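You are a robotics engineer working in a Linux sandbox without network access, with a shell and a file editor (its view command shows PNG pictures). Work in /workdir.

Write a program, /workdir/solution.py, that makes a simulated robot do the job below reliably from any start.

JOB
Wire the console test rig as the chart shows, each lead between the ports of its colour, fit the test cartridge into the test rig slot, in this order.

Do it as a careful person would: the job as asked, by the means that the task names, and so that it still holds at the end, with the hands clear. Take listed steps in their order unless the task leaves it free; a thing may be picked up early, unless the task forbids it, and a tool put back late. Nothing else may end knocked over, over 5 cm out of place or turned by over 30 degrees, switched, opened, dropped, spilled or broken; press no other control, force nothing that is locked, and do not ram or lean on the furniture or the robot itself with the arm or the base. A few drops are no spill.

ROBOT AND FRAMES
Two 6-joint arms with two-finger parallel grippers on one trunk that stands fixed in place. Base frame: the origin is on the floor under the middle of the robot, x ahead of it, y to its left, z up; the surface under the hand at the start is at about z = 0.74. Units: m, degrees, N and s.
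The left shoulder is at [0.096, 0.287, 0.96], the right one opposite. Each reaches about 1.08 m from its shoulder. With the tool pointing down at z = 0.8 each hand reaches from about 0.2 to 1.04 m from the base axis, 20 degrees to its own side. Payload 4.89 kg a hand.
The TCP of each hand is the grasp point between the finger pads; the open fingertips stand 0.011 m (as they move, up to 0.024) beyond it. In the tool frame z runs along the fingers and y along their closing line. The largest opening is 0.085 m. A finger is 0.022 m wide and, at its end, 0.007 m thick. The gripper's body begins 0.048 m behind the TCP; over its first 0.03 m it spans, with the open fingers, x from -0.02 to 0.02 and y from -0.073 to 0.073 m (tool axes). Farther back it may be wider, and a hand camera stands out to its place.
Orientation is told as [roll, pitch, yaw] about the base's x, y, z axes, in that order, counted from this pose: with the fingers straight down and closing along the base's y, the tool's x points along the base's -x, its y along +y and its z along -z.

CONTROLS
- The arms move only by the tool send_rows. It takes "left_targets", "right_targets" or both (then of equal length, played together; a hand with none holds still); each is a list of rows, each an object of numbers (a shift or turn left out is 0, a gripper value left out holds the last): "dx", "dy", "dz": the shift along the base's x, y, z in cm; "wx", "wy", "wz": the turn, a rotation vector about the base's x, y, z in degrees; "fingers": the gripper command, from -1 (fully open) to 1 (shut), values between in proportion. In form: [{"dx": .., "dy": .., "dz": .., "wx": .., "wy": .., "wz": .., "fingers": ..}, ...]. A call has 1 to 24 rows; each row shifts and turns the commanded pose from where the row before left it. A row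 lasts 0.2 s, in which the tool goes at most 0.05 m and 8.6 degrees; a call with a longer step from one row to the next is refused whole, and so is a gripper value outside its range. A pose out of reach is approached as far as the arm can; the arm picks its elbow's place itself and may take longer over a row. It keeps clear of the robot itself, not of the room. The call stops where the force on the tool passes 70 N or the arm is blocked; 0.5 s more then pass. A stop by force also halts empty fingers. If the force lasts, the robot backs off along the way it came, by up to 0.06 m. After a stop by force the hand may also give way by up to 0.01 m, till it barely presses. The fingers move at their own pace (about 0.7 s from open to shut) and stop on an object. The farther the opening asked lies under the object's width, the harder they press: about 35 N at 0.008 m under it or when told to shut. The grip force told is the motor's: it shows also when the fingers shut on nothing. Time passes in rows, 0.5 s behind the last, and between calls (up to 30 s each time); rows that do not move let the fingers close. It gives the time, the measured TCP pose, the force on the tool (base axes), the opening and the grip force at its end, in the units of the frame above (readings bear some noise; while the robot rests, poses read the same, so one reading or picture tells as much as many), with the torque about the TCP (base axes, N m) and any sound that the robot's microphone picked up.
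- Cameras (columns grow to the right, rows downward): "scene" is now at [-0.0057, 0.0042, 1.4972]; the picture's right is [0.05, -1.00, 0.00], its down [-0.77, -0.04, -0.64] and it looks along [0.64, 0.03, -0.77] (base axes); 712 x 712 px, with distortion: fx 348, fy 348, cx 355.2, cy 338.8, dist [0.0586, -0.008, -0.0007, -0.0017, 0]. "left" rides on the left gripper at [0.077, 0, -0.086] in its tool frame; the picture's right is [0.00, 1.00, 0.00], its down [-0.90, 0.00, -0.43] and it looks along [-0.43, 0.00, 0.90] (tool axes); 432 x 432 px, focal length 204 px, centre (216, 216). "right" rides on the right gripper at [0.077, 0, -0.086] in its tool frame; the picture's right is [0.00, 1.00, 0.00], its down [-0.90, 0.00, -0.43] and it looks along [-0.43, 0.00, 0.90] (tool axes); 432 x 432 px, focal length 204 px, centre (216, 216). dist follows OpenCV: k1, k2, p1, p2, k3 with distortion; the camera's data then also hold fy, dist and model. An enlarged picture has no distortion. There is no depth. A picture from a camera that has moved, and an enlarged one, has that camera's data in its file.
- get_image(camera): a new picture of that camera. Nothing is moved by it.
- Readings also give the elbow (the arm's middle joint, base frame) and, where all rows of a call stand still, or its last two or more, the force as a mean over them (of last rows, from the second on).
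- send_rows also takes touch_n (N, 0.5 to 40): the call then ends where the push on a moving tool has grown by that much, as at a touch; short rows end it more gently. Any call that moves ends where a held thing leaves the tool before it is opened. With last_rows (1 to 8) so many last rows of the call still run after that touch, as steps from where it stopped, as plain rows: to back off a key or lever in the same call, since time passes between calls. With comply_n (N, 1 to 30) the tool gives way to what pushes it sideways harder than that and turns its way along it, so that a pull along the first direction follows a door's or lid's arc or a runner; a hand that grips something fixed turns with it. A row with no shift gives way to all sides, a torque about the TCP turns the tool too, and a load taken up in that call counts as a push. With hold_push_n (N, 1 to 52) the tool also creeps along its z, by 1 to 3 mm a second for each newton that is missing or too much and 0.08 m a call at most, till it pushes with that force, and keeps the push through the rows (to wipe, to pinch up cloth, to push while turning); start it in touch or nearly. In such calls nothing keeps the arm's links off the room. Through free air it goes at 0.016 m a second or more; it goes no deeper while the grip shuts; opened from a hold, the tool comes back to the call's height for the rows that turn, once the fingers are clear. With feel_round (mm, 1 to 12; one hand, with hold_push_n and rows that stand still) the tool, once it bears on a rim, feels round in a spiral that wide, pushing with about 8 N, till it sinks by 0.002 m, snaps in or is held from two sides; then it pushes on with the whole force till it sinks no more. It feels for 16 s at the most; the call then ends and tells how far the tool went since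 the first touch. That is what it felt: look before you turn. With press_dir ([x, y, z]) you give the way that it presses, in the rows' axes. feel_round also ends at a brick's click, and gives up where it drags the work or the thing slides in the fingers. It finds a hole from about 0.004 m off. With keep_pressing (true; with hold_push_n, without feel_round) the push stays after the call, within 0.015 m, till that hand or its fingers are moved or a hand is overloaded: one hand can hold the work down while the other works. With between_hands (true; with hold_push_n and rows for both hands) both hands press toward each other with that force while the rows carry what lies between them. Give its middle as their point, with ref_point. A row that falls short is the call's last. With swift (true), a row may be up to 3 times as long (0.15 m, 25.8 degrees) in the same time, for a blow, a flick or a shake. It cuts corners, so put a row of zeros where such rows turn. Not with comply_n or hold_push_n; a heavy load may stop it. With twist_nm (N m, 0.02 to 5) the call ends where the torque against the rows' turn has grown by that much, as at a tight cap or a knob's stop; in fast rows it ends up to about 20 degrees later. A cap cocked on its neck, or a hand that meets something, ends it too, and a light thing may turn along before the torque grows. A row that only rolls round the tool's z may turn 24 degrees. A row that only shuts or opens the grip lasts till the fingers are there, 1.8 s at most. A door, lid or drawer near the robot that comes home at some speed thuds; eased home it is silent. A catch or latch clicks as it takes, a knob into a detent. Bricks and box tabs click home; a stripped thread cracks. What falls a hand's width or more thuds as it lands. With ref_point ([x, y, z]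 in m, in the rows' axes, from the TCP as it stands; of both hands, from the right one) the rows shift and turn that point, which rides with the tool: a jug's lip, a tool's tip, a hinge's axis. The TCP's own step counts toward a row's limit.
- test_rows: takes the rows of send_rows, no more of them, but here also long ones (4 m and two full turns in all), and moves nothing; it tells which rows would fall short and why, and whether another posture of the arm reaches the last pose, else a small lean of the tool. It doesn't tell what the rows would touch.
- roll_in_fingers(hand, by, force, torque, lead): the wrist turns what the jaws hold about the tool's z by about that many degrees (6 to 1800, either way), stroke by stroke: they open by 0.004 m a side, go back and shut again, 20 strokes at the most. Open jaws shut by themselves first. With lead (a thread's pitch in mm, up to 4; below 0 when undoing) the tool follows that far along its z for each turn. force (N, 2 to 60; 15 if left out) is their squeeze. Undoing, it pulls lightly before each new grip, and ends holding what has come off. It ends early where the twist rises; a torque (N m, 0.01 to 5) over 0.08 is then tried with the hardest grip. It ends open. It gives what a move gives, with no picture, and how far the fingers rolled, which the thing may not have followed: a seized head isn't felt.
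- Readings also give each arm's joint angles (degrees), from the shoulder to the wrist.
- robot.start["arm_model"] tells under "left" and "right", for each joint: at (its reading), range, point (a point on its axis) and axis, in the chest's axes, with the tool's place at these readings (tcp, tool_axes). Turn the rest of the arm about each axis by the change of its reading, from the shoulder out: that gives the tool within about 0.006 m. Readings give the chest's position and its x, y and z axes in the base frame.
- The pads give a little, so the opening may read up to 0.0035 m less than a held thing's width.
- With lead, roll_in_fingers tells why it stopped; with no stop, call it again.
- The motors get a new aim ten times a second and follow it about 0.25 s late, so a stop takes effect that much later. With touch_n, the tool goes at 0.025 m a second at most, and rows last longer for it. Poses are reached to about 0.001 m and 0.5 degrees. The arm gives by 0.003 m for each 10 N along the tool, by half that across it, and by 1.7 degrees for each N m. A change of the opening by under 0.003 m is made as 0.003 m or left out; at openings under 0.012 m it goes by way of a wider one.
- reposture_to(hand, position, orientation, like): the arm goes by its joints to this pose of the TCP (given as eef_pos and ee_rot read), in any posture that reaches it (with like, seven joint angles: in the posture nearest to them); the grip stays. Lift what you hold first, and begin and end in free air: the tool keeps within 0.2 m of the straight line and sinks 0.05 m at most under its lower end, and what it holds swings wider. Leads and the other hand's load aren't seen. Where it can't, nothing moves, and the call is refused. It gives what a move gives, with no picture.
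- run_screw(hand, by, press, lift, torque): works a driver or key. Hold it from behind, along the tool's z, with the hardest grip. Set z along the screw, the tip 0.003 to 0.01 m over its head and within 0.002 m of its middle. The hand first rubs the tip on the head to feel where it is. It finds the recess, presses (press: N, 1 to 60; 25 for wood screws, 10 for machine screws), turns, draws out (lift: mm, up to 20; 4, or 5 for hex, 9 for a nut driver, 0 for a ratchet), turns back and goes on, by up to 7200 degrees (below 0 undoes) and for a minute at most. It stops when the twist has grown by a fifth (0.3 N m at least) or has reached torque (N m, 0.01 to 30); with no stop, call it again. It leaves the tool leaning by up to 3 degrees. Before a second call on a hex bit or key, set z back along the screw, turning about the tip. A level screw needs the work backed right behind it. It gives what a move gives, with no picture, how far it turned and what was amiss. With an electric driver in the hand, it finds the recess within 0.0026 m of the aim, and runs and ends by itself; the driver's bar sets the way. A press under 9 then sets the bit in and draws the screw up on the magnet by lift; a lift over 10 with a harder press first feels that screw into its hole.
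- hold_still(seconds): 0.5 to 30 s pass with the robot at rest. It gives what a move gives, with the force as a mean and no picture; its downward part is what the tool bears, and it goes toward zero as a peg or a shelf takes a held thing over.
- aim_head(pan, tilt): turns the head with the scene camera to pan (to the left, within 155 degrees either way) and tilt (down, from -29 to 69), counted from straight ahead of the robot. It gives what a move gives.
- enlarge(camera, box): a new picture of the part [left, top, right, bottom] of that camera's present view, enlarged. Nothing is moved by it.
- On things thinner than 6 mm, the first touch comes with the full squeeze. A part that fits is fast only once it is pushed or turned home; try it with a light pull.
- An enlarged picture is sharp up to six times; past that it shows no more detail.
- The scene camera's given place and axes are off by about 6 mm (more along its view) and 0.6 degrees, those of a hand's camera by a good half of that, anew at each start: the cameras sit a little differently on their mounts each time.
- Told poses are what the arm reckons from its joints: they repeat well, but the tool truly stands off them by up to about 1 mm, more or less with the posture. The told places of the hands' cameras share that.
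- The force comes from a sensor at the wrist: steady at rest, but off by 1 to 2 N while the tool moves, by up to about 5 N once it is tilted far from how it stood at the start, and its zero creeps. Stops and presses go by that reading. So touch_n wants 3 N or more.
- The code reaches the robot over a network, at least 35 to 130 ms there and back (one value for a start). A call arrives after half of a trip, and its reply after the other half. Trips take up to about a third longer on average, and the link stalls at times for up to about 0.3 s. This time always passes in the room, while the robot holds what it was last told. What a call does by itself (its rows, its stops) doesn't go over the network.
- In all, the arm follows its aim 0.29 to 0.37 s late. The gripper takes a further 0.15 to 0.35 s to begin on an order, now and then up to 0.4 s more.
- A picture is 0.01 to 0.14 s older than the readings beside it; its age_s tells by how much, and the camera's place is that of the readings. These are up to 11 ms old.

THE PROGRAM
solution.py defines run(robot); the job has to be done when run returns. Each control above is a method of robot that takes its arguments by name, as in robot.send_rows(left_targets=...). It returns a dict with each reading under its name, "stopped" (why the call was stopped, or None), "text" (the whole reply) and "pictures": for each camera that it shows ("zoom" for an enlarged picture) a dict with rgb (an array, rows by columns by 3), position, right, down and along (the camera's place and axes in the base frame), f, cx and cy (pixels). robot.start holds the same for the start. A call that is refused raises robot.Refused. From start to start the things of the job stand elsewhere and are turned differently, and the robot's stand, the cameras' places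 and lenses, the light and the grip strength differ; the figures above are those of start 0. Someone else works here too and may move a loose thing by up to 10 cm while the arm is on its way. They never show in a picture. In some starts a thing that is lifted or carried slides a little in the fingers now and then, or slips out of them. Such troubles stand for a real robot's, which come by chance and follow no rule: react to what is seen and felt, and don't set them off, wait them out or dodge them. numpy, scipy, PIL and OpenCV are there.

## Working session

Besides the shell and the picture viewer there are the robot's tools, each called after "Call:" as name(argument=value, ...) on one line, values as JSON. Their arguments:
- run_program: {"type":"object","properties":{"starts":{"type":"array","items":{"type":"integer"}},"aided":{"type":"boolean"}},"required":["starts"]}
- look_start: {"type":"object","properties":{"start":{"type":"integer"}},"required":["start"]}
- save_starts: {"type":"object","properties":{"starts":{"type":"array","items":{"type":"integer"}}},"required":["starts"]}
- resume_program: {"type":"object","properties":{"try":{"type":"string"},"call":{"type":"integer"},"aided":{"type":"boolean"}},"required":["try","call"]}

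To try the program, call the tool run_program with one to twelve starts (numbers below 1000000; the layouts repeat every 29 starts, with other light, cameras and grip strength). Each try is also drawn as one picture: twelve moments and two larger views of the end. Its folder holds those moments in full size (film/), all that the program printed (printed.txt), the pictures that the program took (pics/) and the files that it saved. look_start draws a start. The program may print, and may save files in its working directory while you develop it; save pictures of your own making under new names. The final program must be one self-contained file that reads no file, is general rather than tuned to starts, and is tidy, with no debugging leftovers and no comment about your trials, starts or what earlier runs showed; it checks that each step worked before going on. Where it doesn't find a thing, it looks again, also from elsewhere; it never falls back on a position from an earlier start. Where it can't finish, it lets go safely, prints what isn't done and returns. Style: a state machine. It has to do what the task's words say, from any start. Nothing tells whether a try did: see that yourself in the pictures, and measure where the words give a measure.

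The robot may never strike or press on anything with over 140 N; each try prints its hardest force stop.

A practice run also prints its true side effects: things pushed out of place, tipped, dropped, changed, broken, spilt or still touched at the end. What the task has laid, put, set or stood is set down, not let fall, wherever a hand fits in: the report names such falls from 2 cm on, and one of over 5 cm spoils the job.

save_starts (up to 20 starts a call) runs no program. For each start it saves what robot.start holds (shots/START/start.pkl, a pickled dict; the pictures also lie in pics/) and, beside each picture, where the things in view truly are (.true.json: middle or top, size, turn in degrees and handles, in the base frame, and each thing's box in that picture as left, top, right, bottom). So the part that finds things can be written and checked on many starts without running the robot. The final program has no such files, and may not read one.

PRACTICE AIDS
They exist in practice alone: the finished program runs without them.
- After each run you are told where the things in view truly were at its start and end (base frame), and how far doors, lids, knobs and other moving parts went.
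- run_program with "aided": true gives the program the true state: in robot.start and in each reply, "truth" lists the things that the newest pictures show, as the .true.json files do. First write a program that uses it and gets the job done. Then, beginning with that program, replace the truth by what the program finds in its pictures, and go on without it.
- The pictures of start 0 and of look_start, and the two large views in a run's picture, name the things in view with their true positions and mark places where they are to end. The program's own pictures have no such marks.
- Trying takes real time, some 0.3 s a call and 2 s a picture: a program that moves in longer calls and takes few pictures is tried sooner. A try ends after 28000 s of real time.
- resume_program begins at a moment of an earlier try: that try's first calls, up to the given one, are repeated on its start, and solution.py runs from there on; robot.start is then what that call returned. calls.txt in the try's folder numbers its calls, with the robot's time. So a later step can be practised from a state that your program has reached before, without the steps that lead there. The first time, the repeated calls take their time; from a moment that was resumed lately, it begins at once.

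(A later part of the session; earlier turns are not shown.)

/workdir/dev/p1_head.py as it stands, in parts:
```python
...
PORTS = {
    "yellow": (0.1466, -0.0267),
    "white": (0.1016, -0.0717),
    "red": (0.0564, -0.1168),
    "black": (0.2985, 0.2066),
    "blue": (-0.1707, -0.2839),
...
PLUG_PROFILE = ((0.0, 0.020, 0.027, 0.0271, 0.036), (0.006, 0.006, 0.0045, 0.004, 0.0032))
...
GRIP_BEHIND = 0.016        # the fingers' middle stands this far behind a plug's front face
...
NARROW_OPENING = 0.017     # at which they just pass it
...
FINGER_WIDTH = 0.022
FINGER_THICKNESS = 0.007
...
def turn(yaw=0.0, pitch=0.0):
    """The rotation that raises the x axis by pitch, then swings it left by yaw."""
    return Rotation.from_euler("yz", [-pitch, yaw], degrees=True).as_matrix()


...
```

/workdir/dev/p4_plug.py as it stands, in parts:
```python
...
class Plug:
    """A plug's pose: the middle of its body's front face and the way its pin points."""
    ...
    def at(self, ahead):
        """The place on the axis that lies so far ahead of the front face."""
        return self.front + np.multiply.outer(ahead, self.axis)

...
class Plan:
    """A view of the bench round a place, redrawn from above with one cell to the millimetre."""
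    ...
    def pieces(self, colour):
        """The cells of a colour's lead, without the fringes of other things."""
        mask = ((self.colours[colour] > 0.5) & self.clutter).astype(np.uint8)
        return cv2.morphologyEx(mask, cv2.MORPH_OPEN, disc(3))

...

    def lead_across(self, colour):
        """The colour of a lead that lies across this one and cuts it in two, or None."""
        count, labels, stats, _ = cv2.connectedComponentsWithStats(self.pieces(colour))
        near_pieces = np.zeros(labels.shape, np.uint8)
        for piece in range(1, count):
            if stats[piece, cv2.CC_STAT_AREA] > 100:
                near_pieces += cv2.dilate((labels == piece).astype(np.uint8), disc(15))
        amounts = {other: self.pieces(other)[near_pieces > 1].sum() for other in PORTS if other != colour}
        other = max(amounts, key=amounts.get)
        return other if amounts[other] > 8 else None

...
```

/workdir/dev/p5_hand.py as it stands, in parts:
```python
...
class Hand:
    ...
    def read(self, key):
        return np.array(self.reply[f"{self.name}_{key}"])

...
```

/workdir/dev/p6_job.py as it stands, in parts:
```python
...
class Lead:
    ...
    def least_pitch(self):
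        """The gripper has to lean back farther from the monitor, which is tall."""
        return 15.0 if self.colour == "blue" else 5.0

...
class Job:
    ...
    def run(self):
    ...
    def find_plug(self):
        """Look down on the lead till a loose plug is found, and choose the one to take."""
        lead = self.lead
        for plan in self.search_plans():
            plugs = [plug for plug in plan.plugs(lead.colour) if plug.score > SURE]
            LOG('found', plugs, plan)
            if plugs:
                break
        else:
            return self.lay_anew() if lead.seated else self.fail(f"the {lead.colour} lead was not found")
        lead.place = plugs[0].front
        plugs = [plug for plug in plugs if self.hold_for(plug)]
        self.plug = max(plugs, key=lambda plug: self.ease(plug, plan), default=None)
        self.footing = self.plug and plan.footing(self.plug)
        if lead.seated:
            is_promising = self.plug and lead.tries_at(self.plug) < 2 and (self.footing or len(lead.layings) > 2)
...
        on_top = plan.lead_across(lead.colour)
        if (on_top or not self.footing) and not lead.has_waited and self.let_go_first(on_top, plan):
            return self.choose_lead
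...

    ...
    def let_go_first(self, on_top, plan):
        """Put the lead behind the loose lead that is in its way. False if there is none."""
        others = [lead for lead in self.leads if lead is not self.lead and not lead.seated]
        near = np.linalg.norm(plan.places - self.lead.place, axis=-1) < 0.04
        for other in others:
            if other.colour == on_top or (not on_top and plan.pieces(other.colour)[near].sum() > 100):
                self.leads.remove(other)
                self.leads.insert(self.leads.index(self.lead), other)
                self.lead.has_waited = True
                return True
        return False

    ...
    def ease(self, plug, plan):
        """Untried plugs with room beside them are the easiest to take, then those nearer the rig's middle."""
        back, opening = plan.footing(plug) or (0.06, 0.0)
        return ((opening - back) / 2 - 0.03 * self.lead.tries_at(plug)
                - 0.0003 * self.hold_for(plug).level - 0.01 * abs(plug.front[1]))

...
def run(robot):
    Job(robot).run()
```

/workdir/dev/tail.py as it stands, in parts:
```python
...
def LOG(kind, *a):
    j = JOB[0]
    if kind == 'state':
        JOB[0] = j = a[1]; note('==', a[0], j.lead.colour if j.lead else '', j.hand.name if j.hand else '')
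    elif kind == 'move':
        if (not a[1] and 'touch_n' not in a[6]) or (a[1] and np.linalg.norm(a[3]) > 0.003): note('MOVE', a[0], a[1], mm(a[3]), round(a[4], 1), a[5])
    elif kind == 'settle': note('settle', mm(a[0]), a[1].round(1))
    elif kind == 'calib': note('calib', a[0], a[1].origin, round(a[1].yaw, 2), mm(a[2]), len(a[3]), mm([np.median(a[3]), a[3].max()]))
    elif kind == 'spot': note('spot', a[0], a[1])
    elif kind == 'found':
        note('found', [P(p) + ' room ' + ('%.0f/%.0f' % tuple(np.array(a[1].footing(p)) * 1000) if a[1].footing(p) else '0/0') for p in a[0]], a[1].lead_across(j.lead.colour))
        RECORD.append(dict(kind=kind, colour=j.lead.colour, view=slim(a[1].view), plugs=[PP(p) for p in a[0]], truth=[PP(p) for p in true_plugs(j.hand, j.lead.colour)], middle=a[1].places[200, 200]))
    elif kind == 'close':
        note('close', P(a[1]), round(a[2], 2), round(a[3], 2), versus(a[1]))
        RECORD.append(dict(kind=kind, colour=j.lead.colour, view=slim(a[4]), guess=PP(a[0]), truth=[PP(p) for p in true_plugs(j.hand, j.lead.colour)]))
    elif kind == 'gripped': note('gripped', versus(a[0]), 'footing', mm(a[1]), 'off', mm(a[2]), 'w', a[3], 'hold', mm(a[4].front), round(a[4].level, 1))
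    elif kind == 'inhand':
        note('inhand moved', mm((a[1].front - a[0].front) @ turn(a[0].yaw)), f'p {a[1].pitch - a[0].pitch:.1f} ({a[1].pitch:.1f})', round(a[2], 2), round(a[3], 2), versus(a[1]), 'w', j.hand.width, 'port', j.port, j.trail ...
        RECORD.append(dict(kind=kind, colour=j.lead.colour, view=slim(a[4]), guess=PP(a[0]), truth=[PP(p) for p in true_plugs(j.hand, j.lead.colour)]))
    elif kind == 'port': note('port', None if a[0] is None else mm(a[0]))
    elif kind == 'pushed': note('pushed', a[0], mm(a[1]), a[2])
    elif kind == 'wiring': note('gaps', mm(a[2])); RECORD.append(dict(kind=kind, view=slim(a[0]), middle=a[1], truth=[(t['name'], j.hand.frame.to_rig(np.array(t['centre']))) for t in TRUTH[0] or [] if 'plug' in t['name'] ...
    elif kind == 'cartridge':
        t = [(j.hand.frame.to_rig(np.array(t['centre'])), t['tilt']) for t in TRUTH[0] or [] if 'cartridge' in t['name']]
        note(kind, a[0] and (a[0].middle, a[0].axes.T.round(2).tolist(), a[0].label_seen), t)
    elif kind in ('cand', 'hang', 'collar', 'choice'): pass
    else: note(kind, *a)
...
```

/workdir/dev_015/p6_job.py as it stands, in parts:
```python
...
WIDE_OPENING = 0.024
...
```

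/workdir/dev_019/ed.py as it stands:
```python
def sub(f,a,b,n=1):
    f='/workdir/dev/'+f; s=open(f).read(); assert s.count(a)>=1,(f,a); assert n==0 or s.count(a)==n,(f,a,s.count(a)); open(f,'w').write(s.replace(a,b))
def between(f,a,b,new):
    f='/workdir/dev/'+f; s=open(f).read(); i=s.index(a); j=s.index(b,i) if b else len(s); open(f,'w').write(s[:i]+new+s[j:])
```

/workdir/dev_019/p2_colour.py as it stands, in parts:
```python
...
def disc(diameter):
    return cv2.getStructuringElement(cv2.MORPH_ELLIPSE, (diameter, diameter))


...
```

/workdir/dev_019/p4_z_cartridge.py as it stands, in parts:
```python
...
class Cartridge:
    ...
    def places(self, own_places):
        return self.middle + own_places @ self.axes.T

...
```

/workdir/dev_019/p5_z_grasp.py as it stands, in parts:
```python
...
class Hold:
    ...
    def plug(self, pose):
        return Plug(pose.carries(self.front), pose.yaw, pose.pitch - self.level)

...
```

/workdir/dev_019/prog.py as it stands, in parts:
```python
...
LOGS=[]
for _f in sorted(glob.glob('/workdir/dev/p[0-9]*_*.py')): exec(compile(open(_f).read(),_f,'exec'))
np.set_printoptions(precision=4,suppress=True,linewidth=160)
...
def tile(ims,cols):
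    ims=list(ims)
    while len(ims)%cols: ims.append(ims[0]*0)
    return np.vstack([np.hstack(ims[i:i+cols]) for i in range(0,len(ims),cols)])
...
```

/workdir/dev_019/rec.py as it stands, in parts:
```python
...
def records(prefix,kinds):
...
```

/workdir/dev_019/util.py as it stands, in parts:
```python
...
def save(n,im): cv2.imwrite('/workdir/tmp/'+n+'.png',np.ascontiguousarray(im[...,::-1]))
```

View /workdir/tmp/a.png

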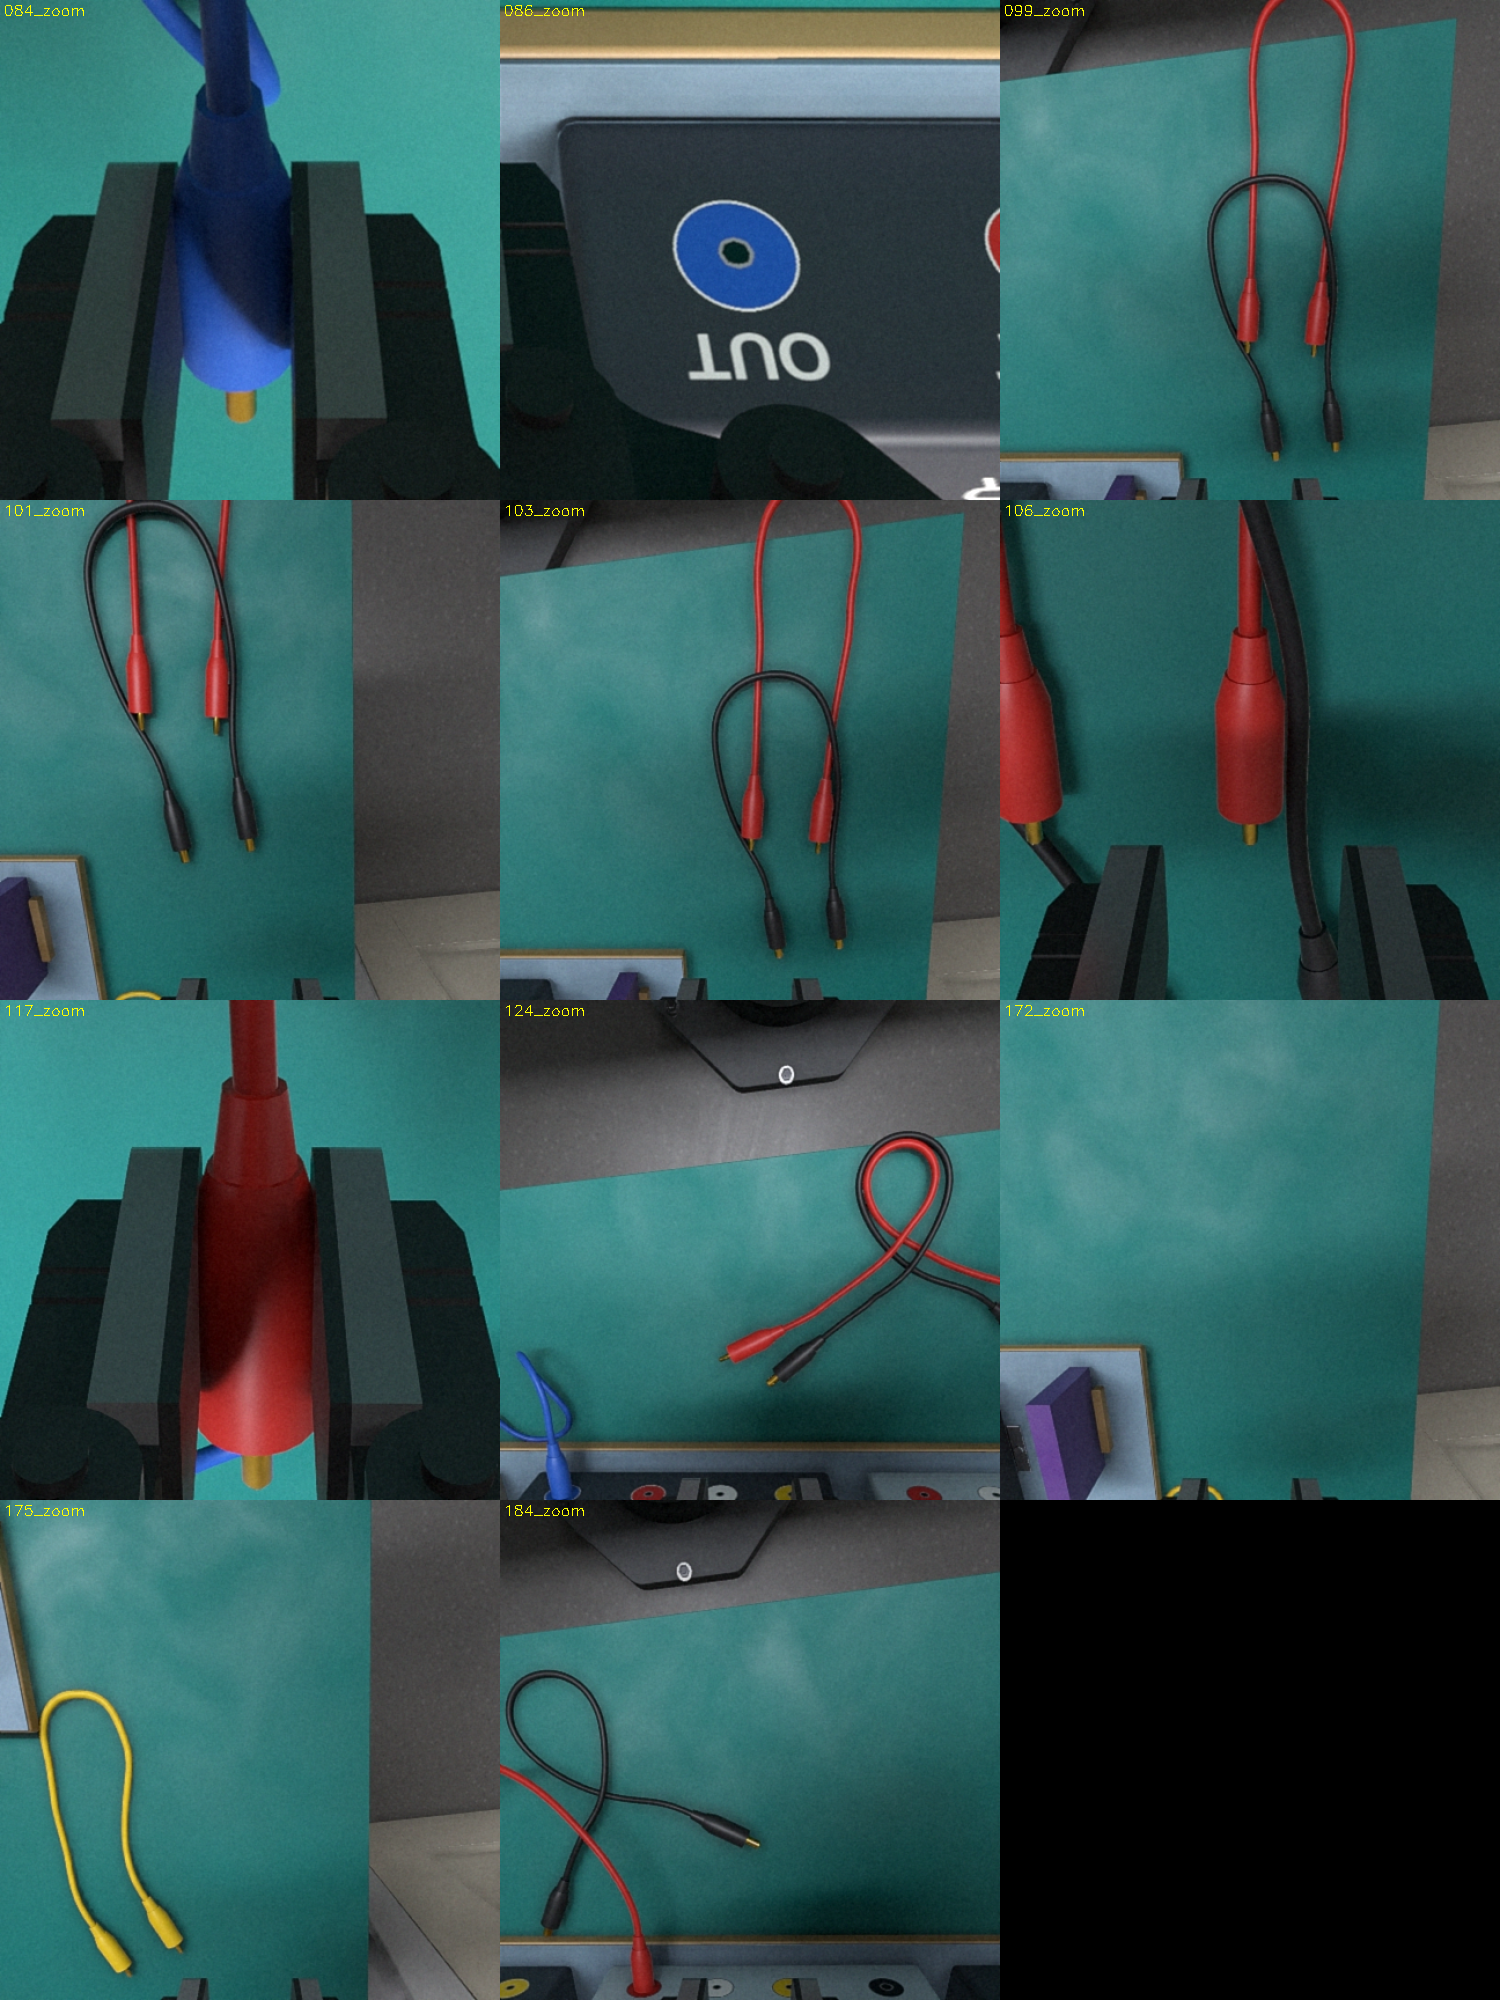

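```bash
cd /workdir/dev && python3 - <<'E'
from ed import *
between('p4_plug.py','    def lead_across(self',None,'''    def crossing(self, upper, lower):
        """How many cells of one lead lie in the gaps between the pieces of another."""
        count, labels, stats, _ = cv2.connectedComponentsWithStats(self.pieces(lower))
        near_pieces = np.zeros(labels.shape, np.uint8)
        for piece in range(1, count):
            if stats[piece, cv2.CC_STAT_AREA] > 100:
                near_pieces += cv2.dilate((labels == piece).astype(np.uint8), disc(15))
        return int(self.pieces(upper)[near_pieces > 1].sum())

    def lead_across(self, colour):
        """The colour of a lead that lies on top of this one, or None."""
        amounts = {other: self.crossing(other, colour) - self.crossing(colour, other)
                   for other in PORTS if other != colour}
        other = max(amounts, key=amounts.get)
        return other if amounts[other] > 8 else None

    def footing(self, plug, colour):
        """Where the fingers can stand on the bare bench, astride a plug or its cord and no other lead.

        Gives how far that is behind the place of the grip and their opening, or None.
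        """
        ahead, left, _ = ((self.places[self.clutter] - plug.at(-GRIP_BEHIND)) @ turn(plug.yaw)).T
        foreign = sum(self.pieces(other) for other in PORTS if other != colour)[self.clutter] > 0
        for back in np.arange(0.0, 0.06, 0.008):
            radius = np.interp(GRIP_BEHIND + back - FINGER_WIDTH / 2, *PLUG_PROFILE)
            for opening in (WIDE_OPENING, 0.020, NARROW_OPENING, 0.013):
                inner = np.where(foreign, radius + 0.001, opening / 2 - 0.001)
                in_the_way = ((abs(left) > inner) & (abs(left) < opening / 2 + FINGER_THICKNESS + 0.001)
                              & (abs(ahead + back) < FINGER_WIDTH / 2 + 0.001))
                if opening > 2 * radius + 0.004 and in_the_way.sum() < 5:
                    return back, opening
        return None

''')
sub('p6_job.py','plan.footing(self.plug)','plan.footing(self.plug, lead.colour)')
sub('p6_job.py','plan.footing(plug)','plan.footing(plug, self.lead.colour)')
sub('tail.py','a[1].footing(p)','a[1].footing(p, j.lead.colour)',0)
sub('p6_job.py','''        """The gripper has to lean back farther from the monitor, which is tall."""
        return 15.0 if self.colour == "blue" else 5.0''','''        """The gripper has to lean back farther from the taller units: the monitor and the supply."""
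        return {"blue": 15.0, "black": 8.0}.get(self.colour, 5.0)''')
E
cat > t23.py <<'E'
from rec import *
from multiprocessing import Pool
def old_footing(self, plug):
    ahead, left, _ = ((self.places[self.clutter] - plug.at(-GRIP_BEHIND)) @ turn(plug.yaw)).T
    for back in np.arange(0.0, 0.06, 0.008):
        radius = np.interp(GRIP_BEHIND + back - FINGER_WIDTH / 2, *PLUG_PROFILE)
        for opening in (WIDE_OPENING, 0.020, 0.017, 0.013):
            beside = abs(abs(left) - (opening + FINGER_THICKNESS) / 2) < FINGER_THICKNESS / 2 + 0.001
            under = beside & (abs(ahead + back) < FINGER_WIDTH / 2 + 0.001)
            if opening > 2 * radius + 0.004 and under.sum() < 5:
                return back, opening
def one(run):
    out=[]; ims=[]
    for r in records(run[:3],('found',)) if False else RECS[run]:
        p=Plan(r['view'],r['middle']); c=r['colour']
        cr={o:(p.crossing(o,c),p.crossing(c,o)) for o in PORTS if o!=c}; cr={k:v for k,v in cr.items() if max(v)>0}
        fs=[(old_footing(p,Plug(*q)),p.footing(Plug(*q),c)) for q in r['plugs']]
        if cr or any(a!=b for a,b in fs):
            out.append(f"{run} {c} n={len(r['plugs'])} {cr} {[tuple(None if f is None else (round(f[0]*1000),round(f[1]*1000)) for f in ab) for ab in fs if ab[0]!=ab[1]]}")
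    return out
RECS={}
for pre in ('017','018','019','020'):
    for r in records(pre,('found',)): RECS.setdefault(r['run'],[]).append(r)
for o in Pool(4).map(one,sorted(RECS)):
    for l in o: print(l)
E
time python3 t23.py
```

```text
Still running in the background as job /tmp/bash_jobs.1000/f4b211e06f80 (pid 6731).
```

```bash
kill -- -$(cat /tmp/bash_jobs.1000/f4b211e06f80/pid); cd /workdir/dev && python3 - <<'E'
s=open('t23.py').read()
s=s[:s.index('RECS={}')]+'''for pre in sys.argv[1:]:
    RECS={}
    for r in records(pre,('found',)): RECS.setdefault(r['run'],[]).append(r)
    for run in sorted(RECS):
        for l in one(run): print(l,flush=True)
        RECS[run]=None
'''
open('t23.py','w').write(s)
E
for p in 017 018 019 020; do timeout 400 python3 t23.py $p > ../tmp/o$p.txt 2>&1 & done; wait; cat ../tmp/o0*.txt
```

```text
017_start0 yellow n=1 {'red': (0, 62)} []
017_start13 blue n=2 {'white': (5, 0)} []
017_start21 yellow n=2 {'white': (10, 0), 'black': (46, 0)} []
017_start24 blue n=2 {'white': (52, 0)} [((0, 24), None)]
017_start4 red n=2 {'yellow': (0, 49)} []
017_start4 black n=2 {'yellow': (1, 0)} []
017_start8 blue n=2 {'white': (0, 60)} []
017_start9 red n=2 {'black': (86, 77)} [((0, 24), None)]
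018_start16 blue n=2 {} [((24, 24), (56, 24))]
018_start7 blue n=2 {'white': (30, 0)} []
018_start7 white n=2 {'blue': (0, 110)} []
019_start14 blue n=1 {'white': (27, 0)} []
019_start14 white n=2 {'blue': (0, 27)} []
019_start29 yellow n=1 {'white': (0, 43), 'red': (0, 63)} []
019_start29 yellow n=1 {'red': (0, 67)} []
019_start38 red n=2 {'black': (72, 91)} [((0, 24), None)]
019_start38 black n=2 {'red': (0, 23)} []
019_start38 black n=1 {} [((32, 24), (40, 24))]
019_start38 white n=1 {'black': (0, 8)} []
020_start101 blue n=2 {'white': (31, 0)} []
020_start101 white n=2 {'blue': (0, 21)} []
020_start111 blue n=2 {'white': (47, 0)} [((16, 24), None)]
020_start52 blue n=2 {} [((0, 24), (40, 24))]
020_start58 yellow n=0 {'white': (0, 74), 'red': (78, 71)} []
020_start58 yellow n=0 {'red': (0, 68)} []
020_start67 red n=2 {'black': (74, 0)} [((0, 24), None)]
020_start67 black n=2 {'red': (40, 0)} []
020_start67 red n=2 {'black': (81, 0)} [((0, 24), None)]
020_start67 red n=1 {'black': (56, 63)} []
020_start67 red n=1 {'black': (0, 66)} []
020_start67 black n=2 {'red': (44, 0)} []
020_start72 blue n=2 {'white': (27, 0)} []
020_start72 white n=2 {'blue': (0, 19)} []
```

```bash
cd /workdir/dev && python3 - <<'E'
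from ed import *
between('p4_plug.py','    def crossing(self','    def footing','''    def lead_across(self, colour):
        """The colour of a lead that lies across this one and cuts it in two, or None."""
        count, labels, stats, _ = cv2.connectedComponentsWithStats(self.pieces(colour))
        near_pieces = np.zeros(labels.shape, np.uint8)
        for piece in range(1, count):
            if stats[piece, cv2.CC_STAT_AREA] > 100:
                near_pieces += cv2.dilate((labels == piece).astype(np.uint8), disc(15))
        amounts = {other: self.pieces(other)[near_pieces > 1].sum() for other in PORTS if other != colour}
        other = max(amounts, key=amounts.get)
        return other if amounts[other] > 8 else None

''')
sub('p6_job.py','''        others = [lead for lead in self.leads if lead is not self.lead and not lead.seated]''',
'''        others = [lead for lead in self.leads if not (lead is self.lead or lead.seated or lead.has_waited)]''')
E
cat > t24.py <<'E'
from rec import *
ims=[]
for pre,s,c in (('020',52,'blue'),('017',24,'blue'),('018',16,'blue'),('020',111,'blue'),('020',111,'white'),('020',58,'yellow')):
    rs=[r for r in records(pre,('found',)) if r['run']==f'{pre}_start{s}' and r['colour']==c]
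    for r in (rs[:1] if c=='blue' else rs[1:2] if c=='white' else rs[1:4]):
        im=cv2.resize(r['view'].rgb,(450,450)); cv2.putText(im,r['run']+c,(3,12),0,0.5,(255,255,0),1); ims.append(im)
save('a',tile(ims,4))
E
python3 t24.py
```

```text
(no output)
```

View /workdir/tmp/a.png

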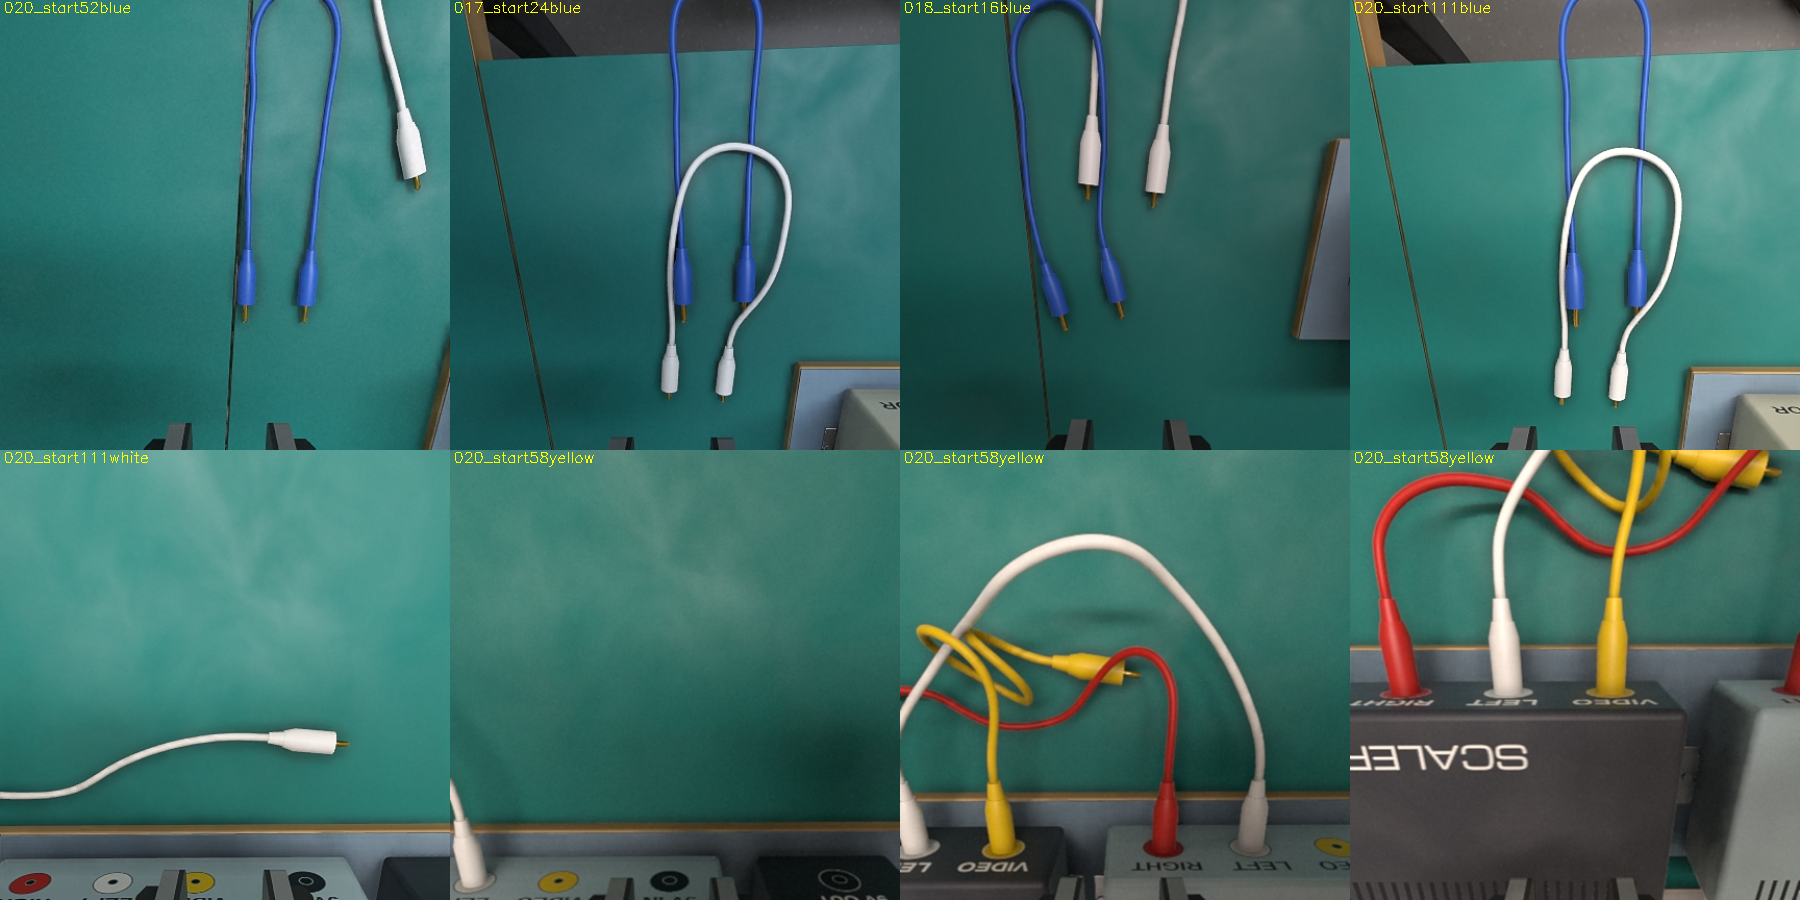

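```bash
cd /workdir && cat > dev/build.sh <<'E'
#!/bin/bash
# build.sh [final | extra tail files]
cd /workdir
if [ "$1" = final ]; then
python3 - <<'P'
import glob,re
parts=[re.sub(r'(?m)^ *LOG\(.*\n','',open(f).read()).strip('\n') for f in sorted(glob.glob('dev/p[0-9]*_*.py'))]
open('solution.py','w').write(re.sub(r'\n{4,}','\n\n\n','\n\n\n'.join(parts))+'\n')
P
else cat dev/p[0-9]*_*.py dev/tail.py "$@" > solution.py; fi
python3 -m py_compile solution.py && wc -l solution.py
E
dev/build.sh final; python3 - <<'E'
import ast,re
src=open('/workdir/solution.py').read(); t=ast.parse(src)
names=[n.id for n in ast.walk(t) if isinstance(n,ast.Name) and isinstance(n.ctx,ast.Load)]+[n.attr for n in ast.walk(t) if isinstance(n,ast.Attribute) and isinstance(n.ctx,ast.Load)]
for n in ast.walk(t):
    if isinstance(n,(ast.FunctionDef,ast.ClassDef)) and n.name not in names and not n.name.startswith('__'): print('unused def',n.name)
    if isinstance(n,ast.alias) and (n.asname or n.name) not in names: print('unused import',n.name)
    if isinstance(n,ast.Attribute) and isinstance(n.ctx,ast.Store) and n.attr not in names: print('unused attr',n.attr)
    if isinstance(n,ast.FunctionDef):
        loads={m.id for m in ast.walk(n) if isinstance(m,ast.Name) and isinstance(m.ctx,ast.Load)}
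        for m in ast.walk(n):
            if isinstance(m,ast.Name) and isinstance(m.ctx,ast.Store) and m.id not in loads and m.id!='_': print('unused var',n.name,m.id)
            if isinstance(m,ast.arg) and m.arg not in loads and m.arg!='self': print('unused arg',n.name,m.arg)
for n in t.body:
    if isinstance(n,ast.Assign):
        for m in ast.walk(n.targets[0]):
            if isinstance(m,ast.Name) and m.id not in names: print('unused const',m.id)
for i,l in enumerate(src.split('\n')):
    if len(l)>120: print('long',i+1)
E
sed -n '/^# -* the job/,$p' solution.py | sed -n 1,330p
```

```text
1608 solution.py
# ------------------------------------------------------------------ the job

LANE_X = -0.080            # leads are carried and laid along this strip in front of the rig
HANG_Z = 1.100             # a lead that is held this high hangs clear of the bench
OVERHANG = 0.080           # it hangs down this far behind the front of a plug that is held level
HOVER_Z = 0.815            # a plug that is held this high passes over the seated ones
LANDING = 0.235            # a laid lead's free plug ends about this far from the seated one
MOST_PIVOT = 9.0           # a plug that seems to have turned farther in the fingers is misread
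MAX_TURNS = 14             # how often the work on one lead, or on the cartridge, may be taken up
FREE_SPOT = point(0.040, 0.520, BENCH_Z)       # beside the rig, and clear once the leads are wired


@dataclass
class Lead:
    """What is known of one lead."""
    colour: str
    seated: list = field(default_factory=list)     # the ports (their y) in which its plugs sit
    layings: list = field(default_factory=list)    # the ways (first port and trail) in which it was laid
    reached: list = field(default_factory=list)    # the places at which a hand has gone for its plugs
    place: np.ndarray = None                       # roughly where a loose plug of it lies
    turns: int = 0                                 # how often the work on it was taken up
    has_waited: bool = False                       # whether another lead was let go before it

    @property
    def least_pitch(self):
        """The gripper has to lean back farther from the taller units: the monitor and the supply."""
        return {"blue": 15.0, "black": 8.0}.get(self.colour, 5.0)

    @property
    def free_ports(self):
        return [y for y in PORTS[self.colour] if y not in self.seated]

    def tries_at(self, plug):
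        """How often a hand has gone for a plug where it now lies."""
        return sum(np.linalg.norm(plug.front - place) < 0.01 for place in self.reached)


class Job:
    """The state machine. Each state is a method that does one step and returns the next state."""

    def __init__(self, robot):
        self.robot = robot
        self.hands = Hand(robot, "left"), Hand(robot, "right")
        self.leads = [Lead(colour) for colour in ("blue", "red", "white", "yellow", "black")]
        self.scene_frame = Frame()
        self.hand = None           # the hand at work; the other one is parked
        self.lead = None           # the lead at work
        self.plug = None           # its plug that is to be taken
        self.footing = None        # where the fingers can stand to take it
        self.hold = None           # how it sits in the fingers
        self.port = None           # the y of the port that it goes to
        self.trail = None          # the side of that port (1: left) on which the rest of the lead lies
        self.pushes = 0            # how often it has been pushed in vain
        self.redone = []           # the ports whose plugs looked loose and were put in anew
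        self.cartridge_place = np.mean(STORED_CARTRIDGE, axis=0)
        self.cartridge = None      # its pose as last seen
        self.grasp = None          # how it sits in the fingers
        self.cartridge_turns = 0
        self.surveys = 0
        self.trouble = None

    def run(self):
        state = self.survey
        while state:
            try:
                state = state()
            except self.robot.Refused as refusal:
                state = None if state == self.give_up else self.fail(f"a call was refused ({refusal})")

    def fail(self, trouble):
        self.trouble = trouble
        return self.give_up

    def use(self, hand):
        """Make a hand the one at work (or none), with the other one out of the way."""
        if self.hand and self.hand is not hand:
            self.hand.park()
        self.hand = hand

    def hand_for(self, *poses):
        """A hand that reaches the poses, if possible the one at work, else the nearer one."""
        able = [hand for hand in self.hands if all(map(hand.reaches, poses))]
        if self.hand in able:
            return self.hand
        return min(able or self.hands, key=lambda hand: hand.bearing(poses[0])[1])

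    # ---- finding the rig

    def scene_view(self, place, size):
        """An enlarged view of the head's camera round a place. Both hands should be parked."""
        whole = View(self.robot.get_image(camera="scene")["pictures"]["scene"], self.scene_frame)
        middle = np.clip(whole.project(place), size / 2, len(whole.rgb) - size / 2)
        box = [float(v) for v in np.r_[middle - size / 2, middle + size / 2]]
        return View(self.robot.enlarge(camera="scene", box=box)["pictures"]["zoom"], self.scene_frame)

    def survey(self):
        """Find the rig roughly with the head's camera."""
        self.surveys += 1
        if self.surveys > 4:
            return self.fail("the rig was not found")
        for hand in self.hands:
            hand.park()
        self.hand, self.scene_frame = None, Frame()
        for attempt, (pan, x, size) in enumerate(((0, 0.68, 320), (0, 0.68, 240), (15, 0.6, 400), (-15, 0.8, 400))):
            if attempt:
                self.robot.aim_head(pan=pan, tilt=48)
            frame = find_rig(self.scene_view(point(x, x * np.tan(np.radians(pan)), PORT_Z), size))
            if frame:
                self.scene_frame = frame
                return self.calibrate
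        return self.survey

    def calibrate(self):
        """With each hand, measure the rig's place and the camera's mount from views of the ports."""
        for hand in self.hands:
            self.use(hand)
            hand.set_frame(self.scene_frame)
            sightings = self.sight_ports() if self.sight_rig() else []
            if len(sightings) < 6:
                return self.survey
            frame, mount, misses = adjust(hand.frame, sightings)
            if np.median(misses) > 0.0008:
                return self.survey
            hand.set_frame(frame)
            hand.mount = mount
            hand.grip(WIDE_OPENING)
        self.spot_leads()
        return self.choose_lead

    def sight_rig(self):
        """Find the rig roughly with the hand's camera. False if it was not found."""
        hand, middle = self.hand, port_at(0.015)
        for distance, pitch in ((0.26, 25), (0.32, 20), (0.24, 35)):
            hand.travel(hand.viewpoint(middle, distance, 0.0, pitch), opening=MAX_OPENING)
            frame = find_rig(hand.look(middle, 300))
            if frame:
                hand.set_frame(hand.frame.then(frame))
                return True
        return False

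    def sight_ports(self):
        """Sightings (picture, port y, pixel) of the ports from several sides."""
        hand, sightings = self.hand, []
        for y, yaw, pitch in ((0.0, 0, 45), (0.1, -35, 30), (0.1, 35, 30), (-0.05, 0, 20)):
            middle = port_at(y * hand.side + 0.02)
            hand.move(hand.viewpoint(middle, 0.22, yaw * hand.side, pitch).shifted(-0.02 * X))
            view = hand.look(middle, 240)
            found = [(port, find_port(view, port)) for ports in PORTS.values() for port in ports]
            sightings += [(view.picture, port, pixel) for port, pixel in found if pixel is not None]
        return sightings

    def spot_leads(self):
        """Note roughly where the leads' loose plugs lie, with the head's camera."""
        self.use(None)
        places = [point(0.08, y, BENCH_Z) for y in (0.5, 0.0, -0.5)]
        plans = [Plan(self.scene_view(place, 220), place, half=360) for place in places]
        for lead in self.leads:
            plugs = [plug for plan in plans for plug in plan.plugs(lead.colour, 0.6)] if lead.free_ports else []
            if plugs:
                lead.place = max(plugs, key=lambda plug: plug.score).front

    # ---- taking a plug

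    def choose_lead(self):
        """Take up the first lead that is not yet wired."""
        self.lead = next((lead for lead in self.leads if lead.free_ports), None)
        if not self.lead:
            return self.check_wiring
        self.lead.turns += 1
        if self.lead.turns > MAX_TURNS:
            return self.fail(f"the {self.lead.colour} lead could not be plugged in")
        return self.find_plug

    def search_places(self):
        """Places at which to look for the lead's loose plugs, the likeliest first."""
        if self.lead.place is not None:
            yield self.lead.place
        self.spot_leads()
        if self.lead.place is not None:
            yield self.lead.place
        if not self.lead.seated:
            for side in (1, -1):
                for x, y in ((0.22, 0.50), (0.02, 0.56), (-0.18, 0.54), (LANE_X, 0.30), (LANE_X, 0.08)):
                    yield point(x, y * side, LYING_Z)

    def look_down(self, place):
        """A plan of the bench round a place, from a hand's camera."""
        middle = open_place(place)
        self.use(self.hand_for(Pose(middle + 0.15 * Z), *self.port_poses()))
        self.hand.travel(self.hand.overview(middle, 0.23 if self.lead.seated else 0.28), opening=WIDE_OPENING)
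        return Plan(self.hand.look(middle + 0.02 * X, 230), middle)

    def search_plans(self):
        """Plans of each likely place in turn, and of where the lead's cord runs from there."""
        for place in self.search_places():
            plan = self.look_down(place - (0.02 if self.lead.seated else 0.07) * X)
            yield plan
            farther = plan.way_on(self.lead.colour)
            if farther is not None:
                yield self.look_down(farther)

    def find_plug(self):
        """Look down on the lead till a loose plug is found, and choose the one to take."""
        lead = self.lead
        for plan in self.search_plans():
            plugs = [plug for plug in plan.plugs(lead.colour) if plug.score > SURE]
            if plugs:
                break
        else:
            return self.lay_anew() if lead.seated else self.fail(f"the {lead.colour} lead was not found")
        lead.place = plugs[0].front
        plugs = [plug for plug in plugs if self.hold_for(plug)]
        self.plug = max(plugs, key=lambda plug: self.ease(plug, plan), default=None)
        self.footing = self.plug and plan.footing(self.plug, lead.colour)
        if lead.seated:
            is_promising = self.plug and lead.tries_at(self.plug) < 2 and (self.footing or len(lead.layings) > 2)
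            return self.sight_plug if is_promising else self.lay_anew()
        on_top = plan.lead_across(lead.colour)
        if (on_top or not self.footing) and not lead.has_waited and self.let_go_first(on_top, plan):
            return self.choose_lead
        return self.sight_plug if self.plug else self.fail(f"no {lead.colour} plug is in reach")

    def lay_anew(self):
        """The lead's free plug can't be taken where it is: the seated one has to come out."""
        self.port = self.lead.seated[0]
        return self.unplug

    def port_poses(self):
        """Poses that the hand needs to put the lead's second plug in; none for the first."""
        if not self.lead.seated:
            return []
        y = self.lead.free_ports[0]
        return [Hold.usual(15.0).pose(port_at(y)), Pose(point(LANE_X, y, HOVER_Z), 80.0, 10.0)]

    def let_go_first(self, on_top, plan):
        """Put the lead behind the loose lead that is in its way. False if there is none."""
        others = [lead for lead in self.leads if not (lead is self.lead or lead.seated or lead.has_waited)]
        near = np.linalg.norm(plan.places - self.lead.place, axis=-1) < 0.04
        for other in others:
            if other.colour == on_top or (not on_top and plan.pieces(other.colour)[near].sum() > 100):
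                self.leads.remove(other)
                self.leads.insert(self.leads.index(self.lead), other)
                self.lead.has_waited = True
                return True
        return False

    def hold_for(self, plug):
        """The most upright hold with which the hand can take a plug, or None."""
        for pitch in np.arange(self.lead.least_pitch + max(plug.pitch, 0.0), 41.0, 5.0):
            pose = self.grasp_pose(plug, Hold.usual(pitch))
            if all(self.hand.reaches(pose.shifted(z * Z)) for z in (0.0, 0.05)) and pose.clearance() > 0.003:
                return Hold.usual(pitch)
        return None

    def grasp_pose(self, plug, hold):
        return self.hand.within_wrist_range(hold.pose(point(*plug.front[:2], LYING_Z), plug.yaw))

    def ease(self, plug, plan):
        """Untried plugs with room beside them are the easiest to take, then those nearer the rig's middle."""
        back, opening = plan.footing(plug, self.lead.colour) or (0.06, 0.0)
        return ((opening - back) / 2 - 0.03 * self.lead.tries_at(plug)
                - 0.0003 * self.hold_for(plug).level - 0.01 * abs(plug.front[1]))

    def sight_plug(self):
        """Stand the hand over the plug and measure it from close by."""
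        hand, colour = self.hand, self.lead.colour
        self.lead.reached.append(self.plug.front)
        hand.travel(self.grasp_pose(self.plug, self.hold_for(self.plug)).shifted(0.05 * Z))
        view = hand.look(self.plug.at(-0.012), 110)
        flat, _, _ = fit_plug(self.plug, colour, view, (0.003, 0.002, 4.0))
        fits = fit_ends(flat, colour, view, resting=True), flat
        plug = next((fit for fit in fits if is_borne_out(fit, colour, view) and self.hold_for(fit)), None)
        self.plug = plug
        return self.take_plug if plug else self.choose_lead

    def take_plug(self):
        """Stand the fingers on the bench beside the plug and grip it.

        Where something lies too near, they come down farther back and slide forward.
        """
        hand, plug = self.hand, self.plug
        pose = self.grasp_pose(plug, self.hold_for(plug))
        back, opening = self.footing or (0.0, NARROW_OPENING)
        if pose.shifted(-back * turn(plug.yaw)[:, 0]).clearance() < 0.003:
            back, opening = 0.0, NARROW_OPENING
        landing = pose.shifted(-back * turn(plug.yaw)[:, 0])
        hand.move(landing.shifted(0.014 * Z), speed=0.12, opening=opening)
        hand.settle()
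        hand.move(landing.shifted(0.008 * Z), landing.shifted(-0.004 * Z), speed=0.015, touch_n=4)
        if back:
            gliding_z = max(hand.actual.position[2], pose.position[2]) + 0.0005
            hand.move(landing.at_least(gliding_z))
            hand.grip(NARROW_OPENING + 0.001)
            hand.move(pose.at_least(gliding_z), speed=0.015, touch_n=10)
        hand.grip(0.0)
        self.hold = Hold.of(plug, hand.actual)
        self.hold.front[1] = 0.0
        self.pushes = 0
        if not self.holds_plug():
            return self.put_down
        return self.raise_plug if self.lead.seated else self.lay_lead

    def raise_plug(self):
        """Lift the second plug of a lead over the seated ones."""
        self.port = self.lead.free_ports[0]
        self.trail = np.sign(self.lead.seated[0] - self.port)
        self.hand.shift((HOVER_Z + 0.015 - self.hold.plug(self.hand.pose).front[2]) * Z, speed=0.12)
        return self.check_hold

    def holds_plug(self):
        return 0.009 < self.hand.width < 0.0145

    def put_down(self):
        """Set down on the bench whatever the fingers hold, and let go."""
        hand = self.hand
        if hand.width > 0.002:
            pose = hand.pose
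            if pose.position[2] > BOARD_Z + FINGERTIP:
                y = self.lead.seated[0] - 0.2 * self.trail if self.lead.seated else pose.position[1]
                pose = self.hold.pose(point(LANE_X, y, LYING_Z), -60 * self.trail)
                hand.move(pose.at_least(hand.pose.position[2]), pose.shifted(0.02 * Z), speed=0.12)
                hand.move(pose.shifted(0.005 * Z), pose.shifted(-0.003 * Z), speed=0.012, touch_n=4)
            self.lead.place = pose.position
        hand.grip(WIDE_OPENING)
        hand.shift(0.06 * Z, speed=0.1)
        self.hold = None
        return self.choose_lead

    # ---- laying a lead
```

```bash
cd /workdir && wc -l solution.py && cp solution.py /tmp/sol_before.py && dev/build.sh final && cmp solution.py /tmp/sol_before.py && grep -n "truth\|LOG\|open(" solution.py | head
```

```text
1608 solution.py
1608 solution.py
```

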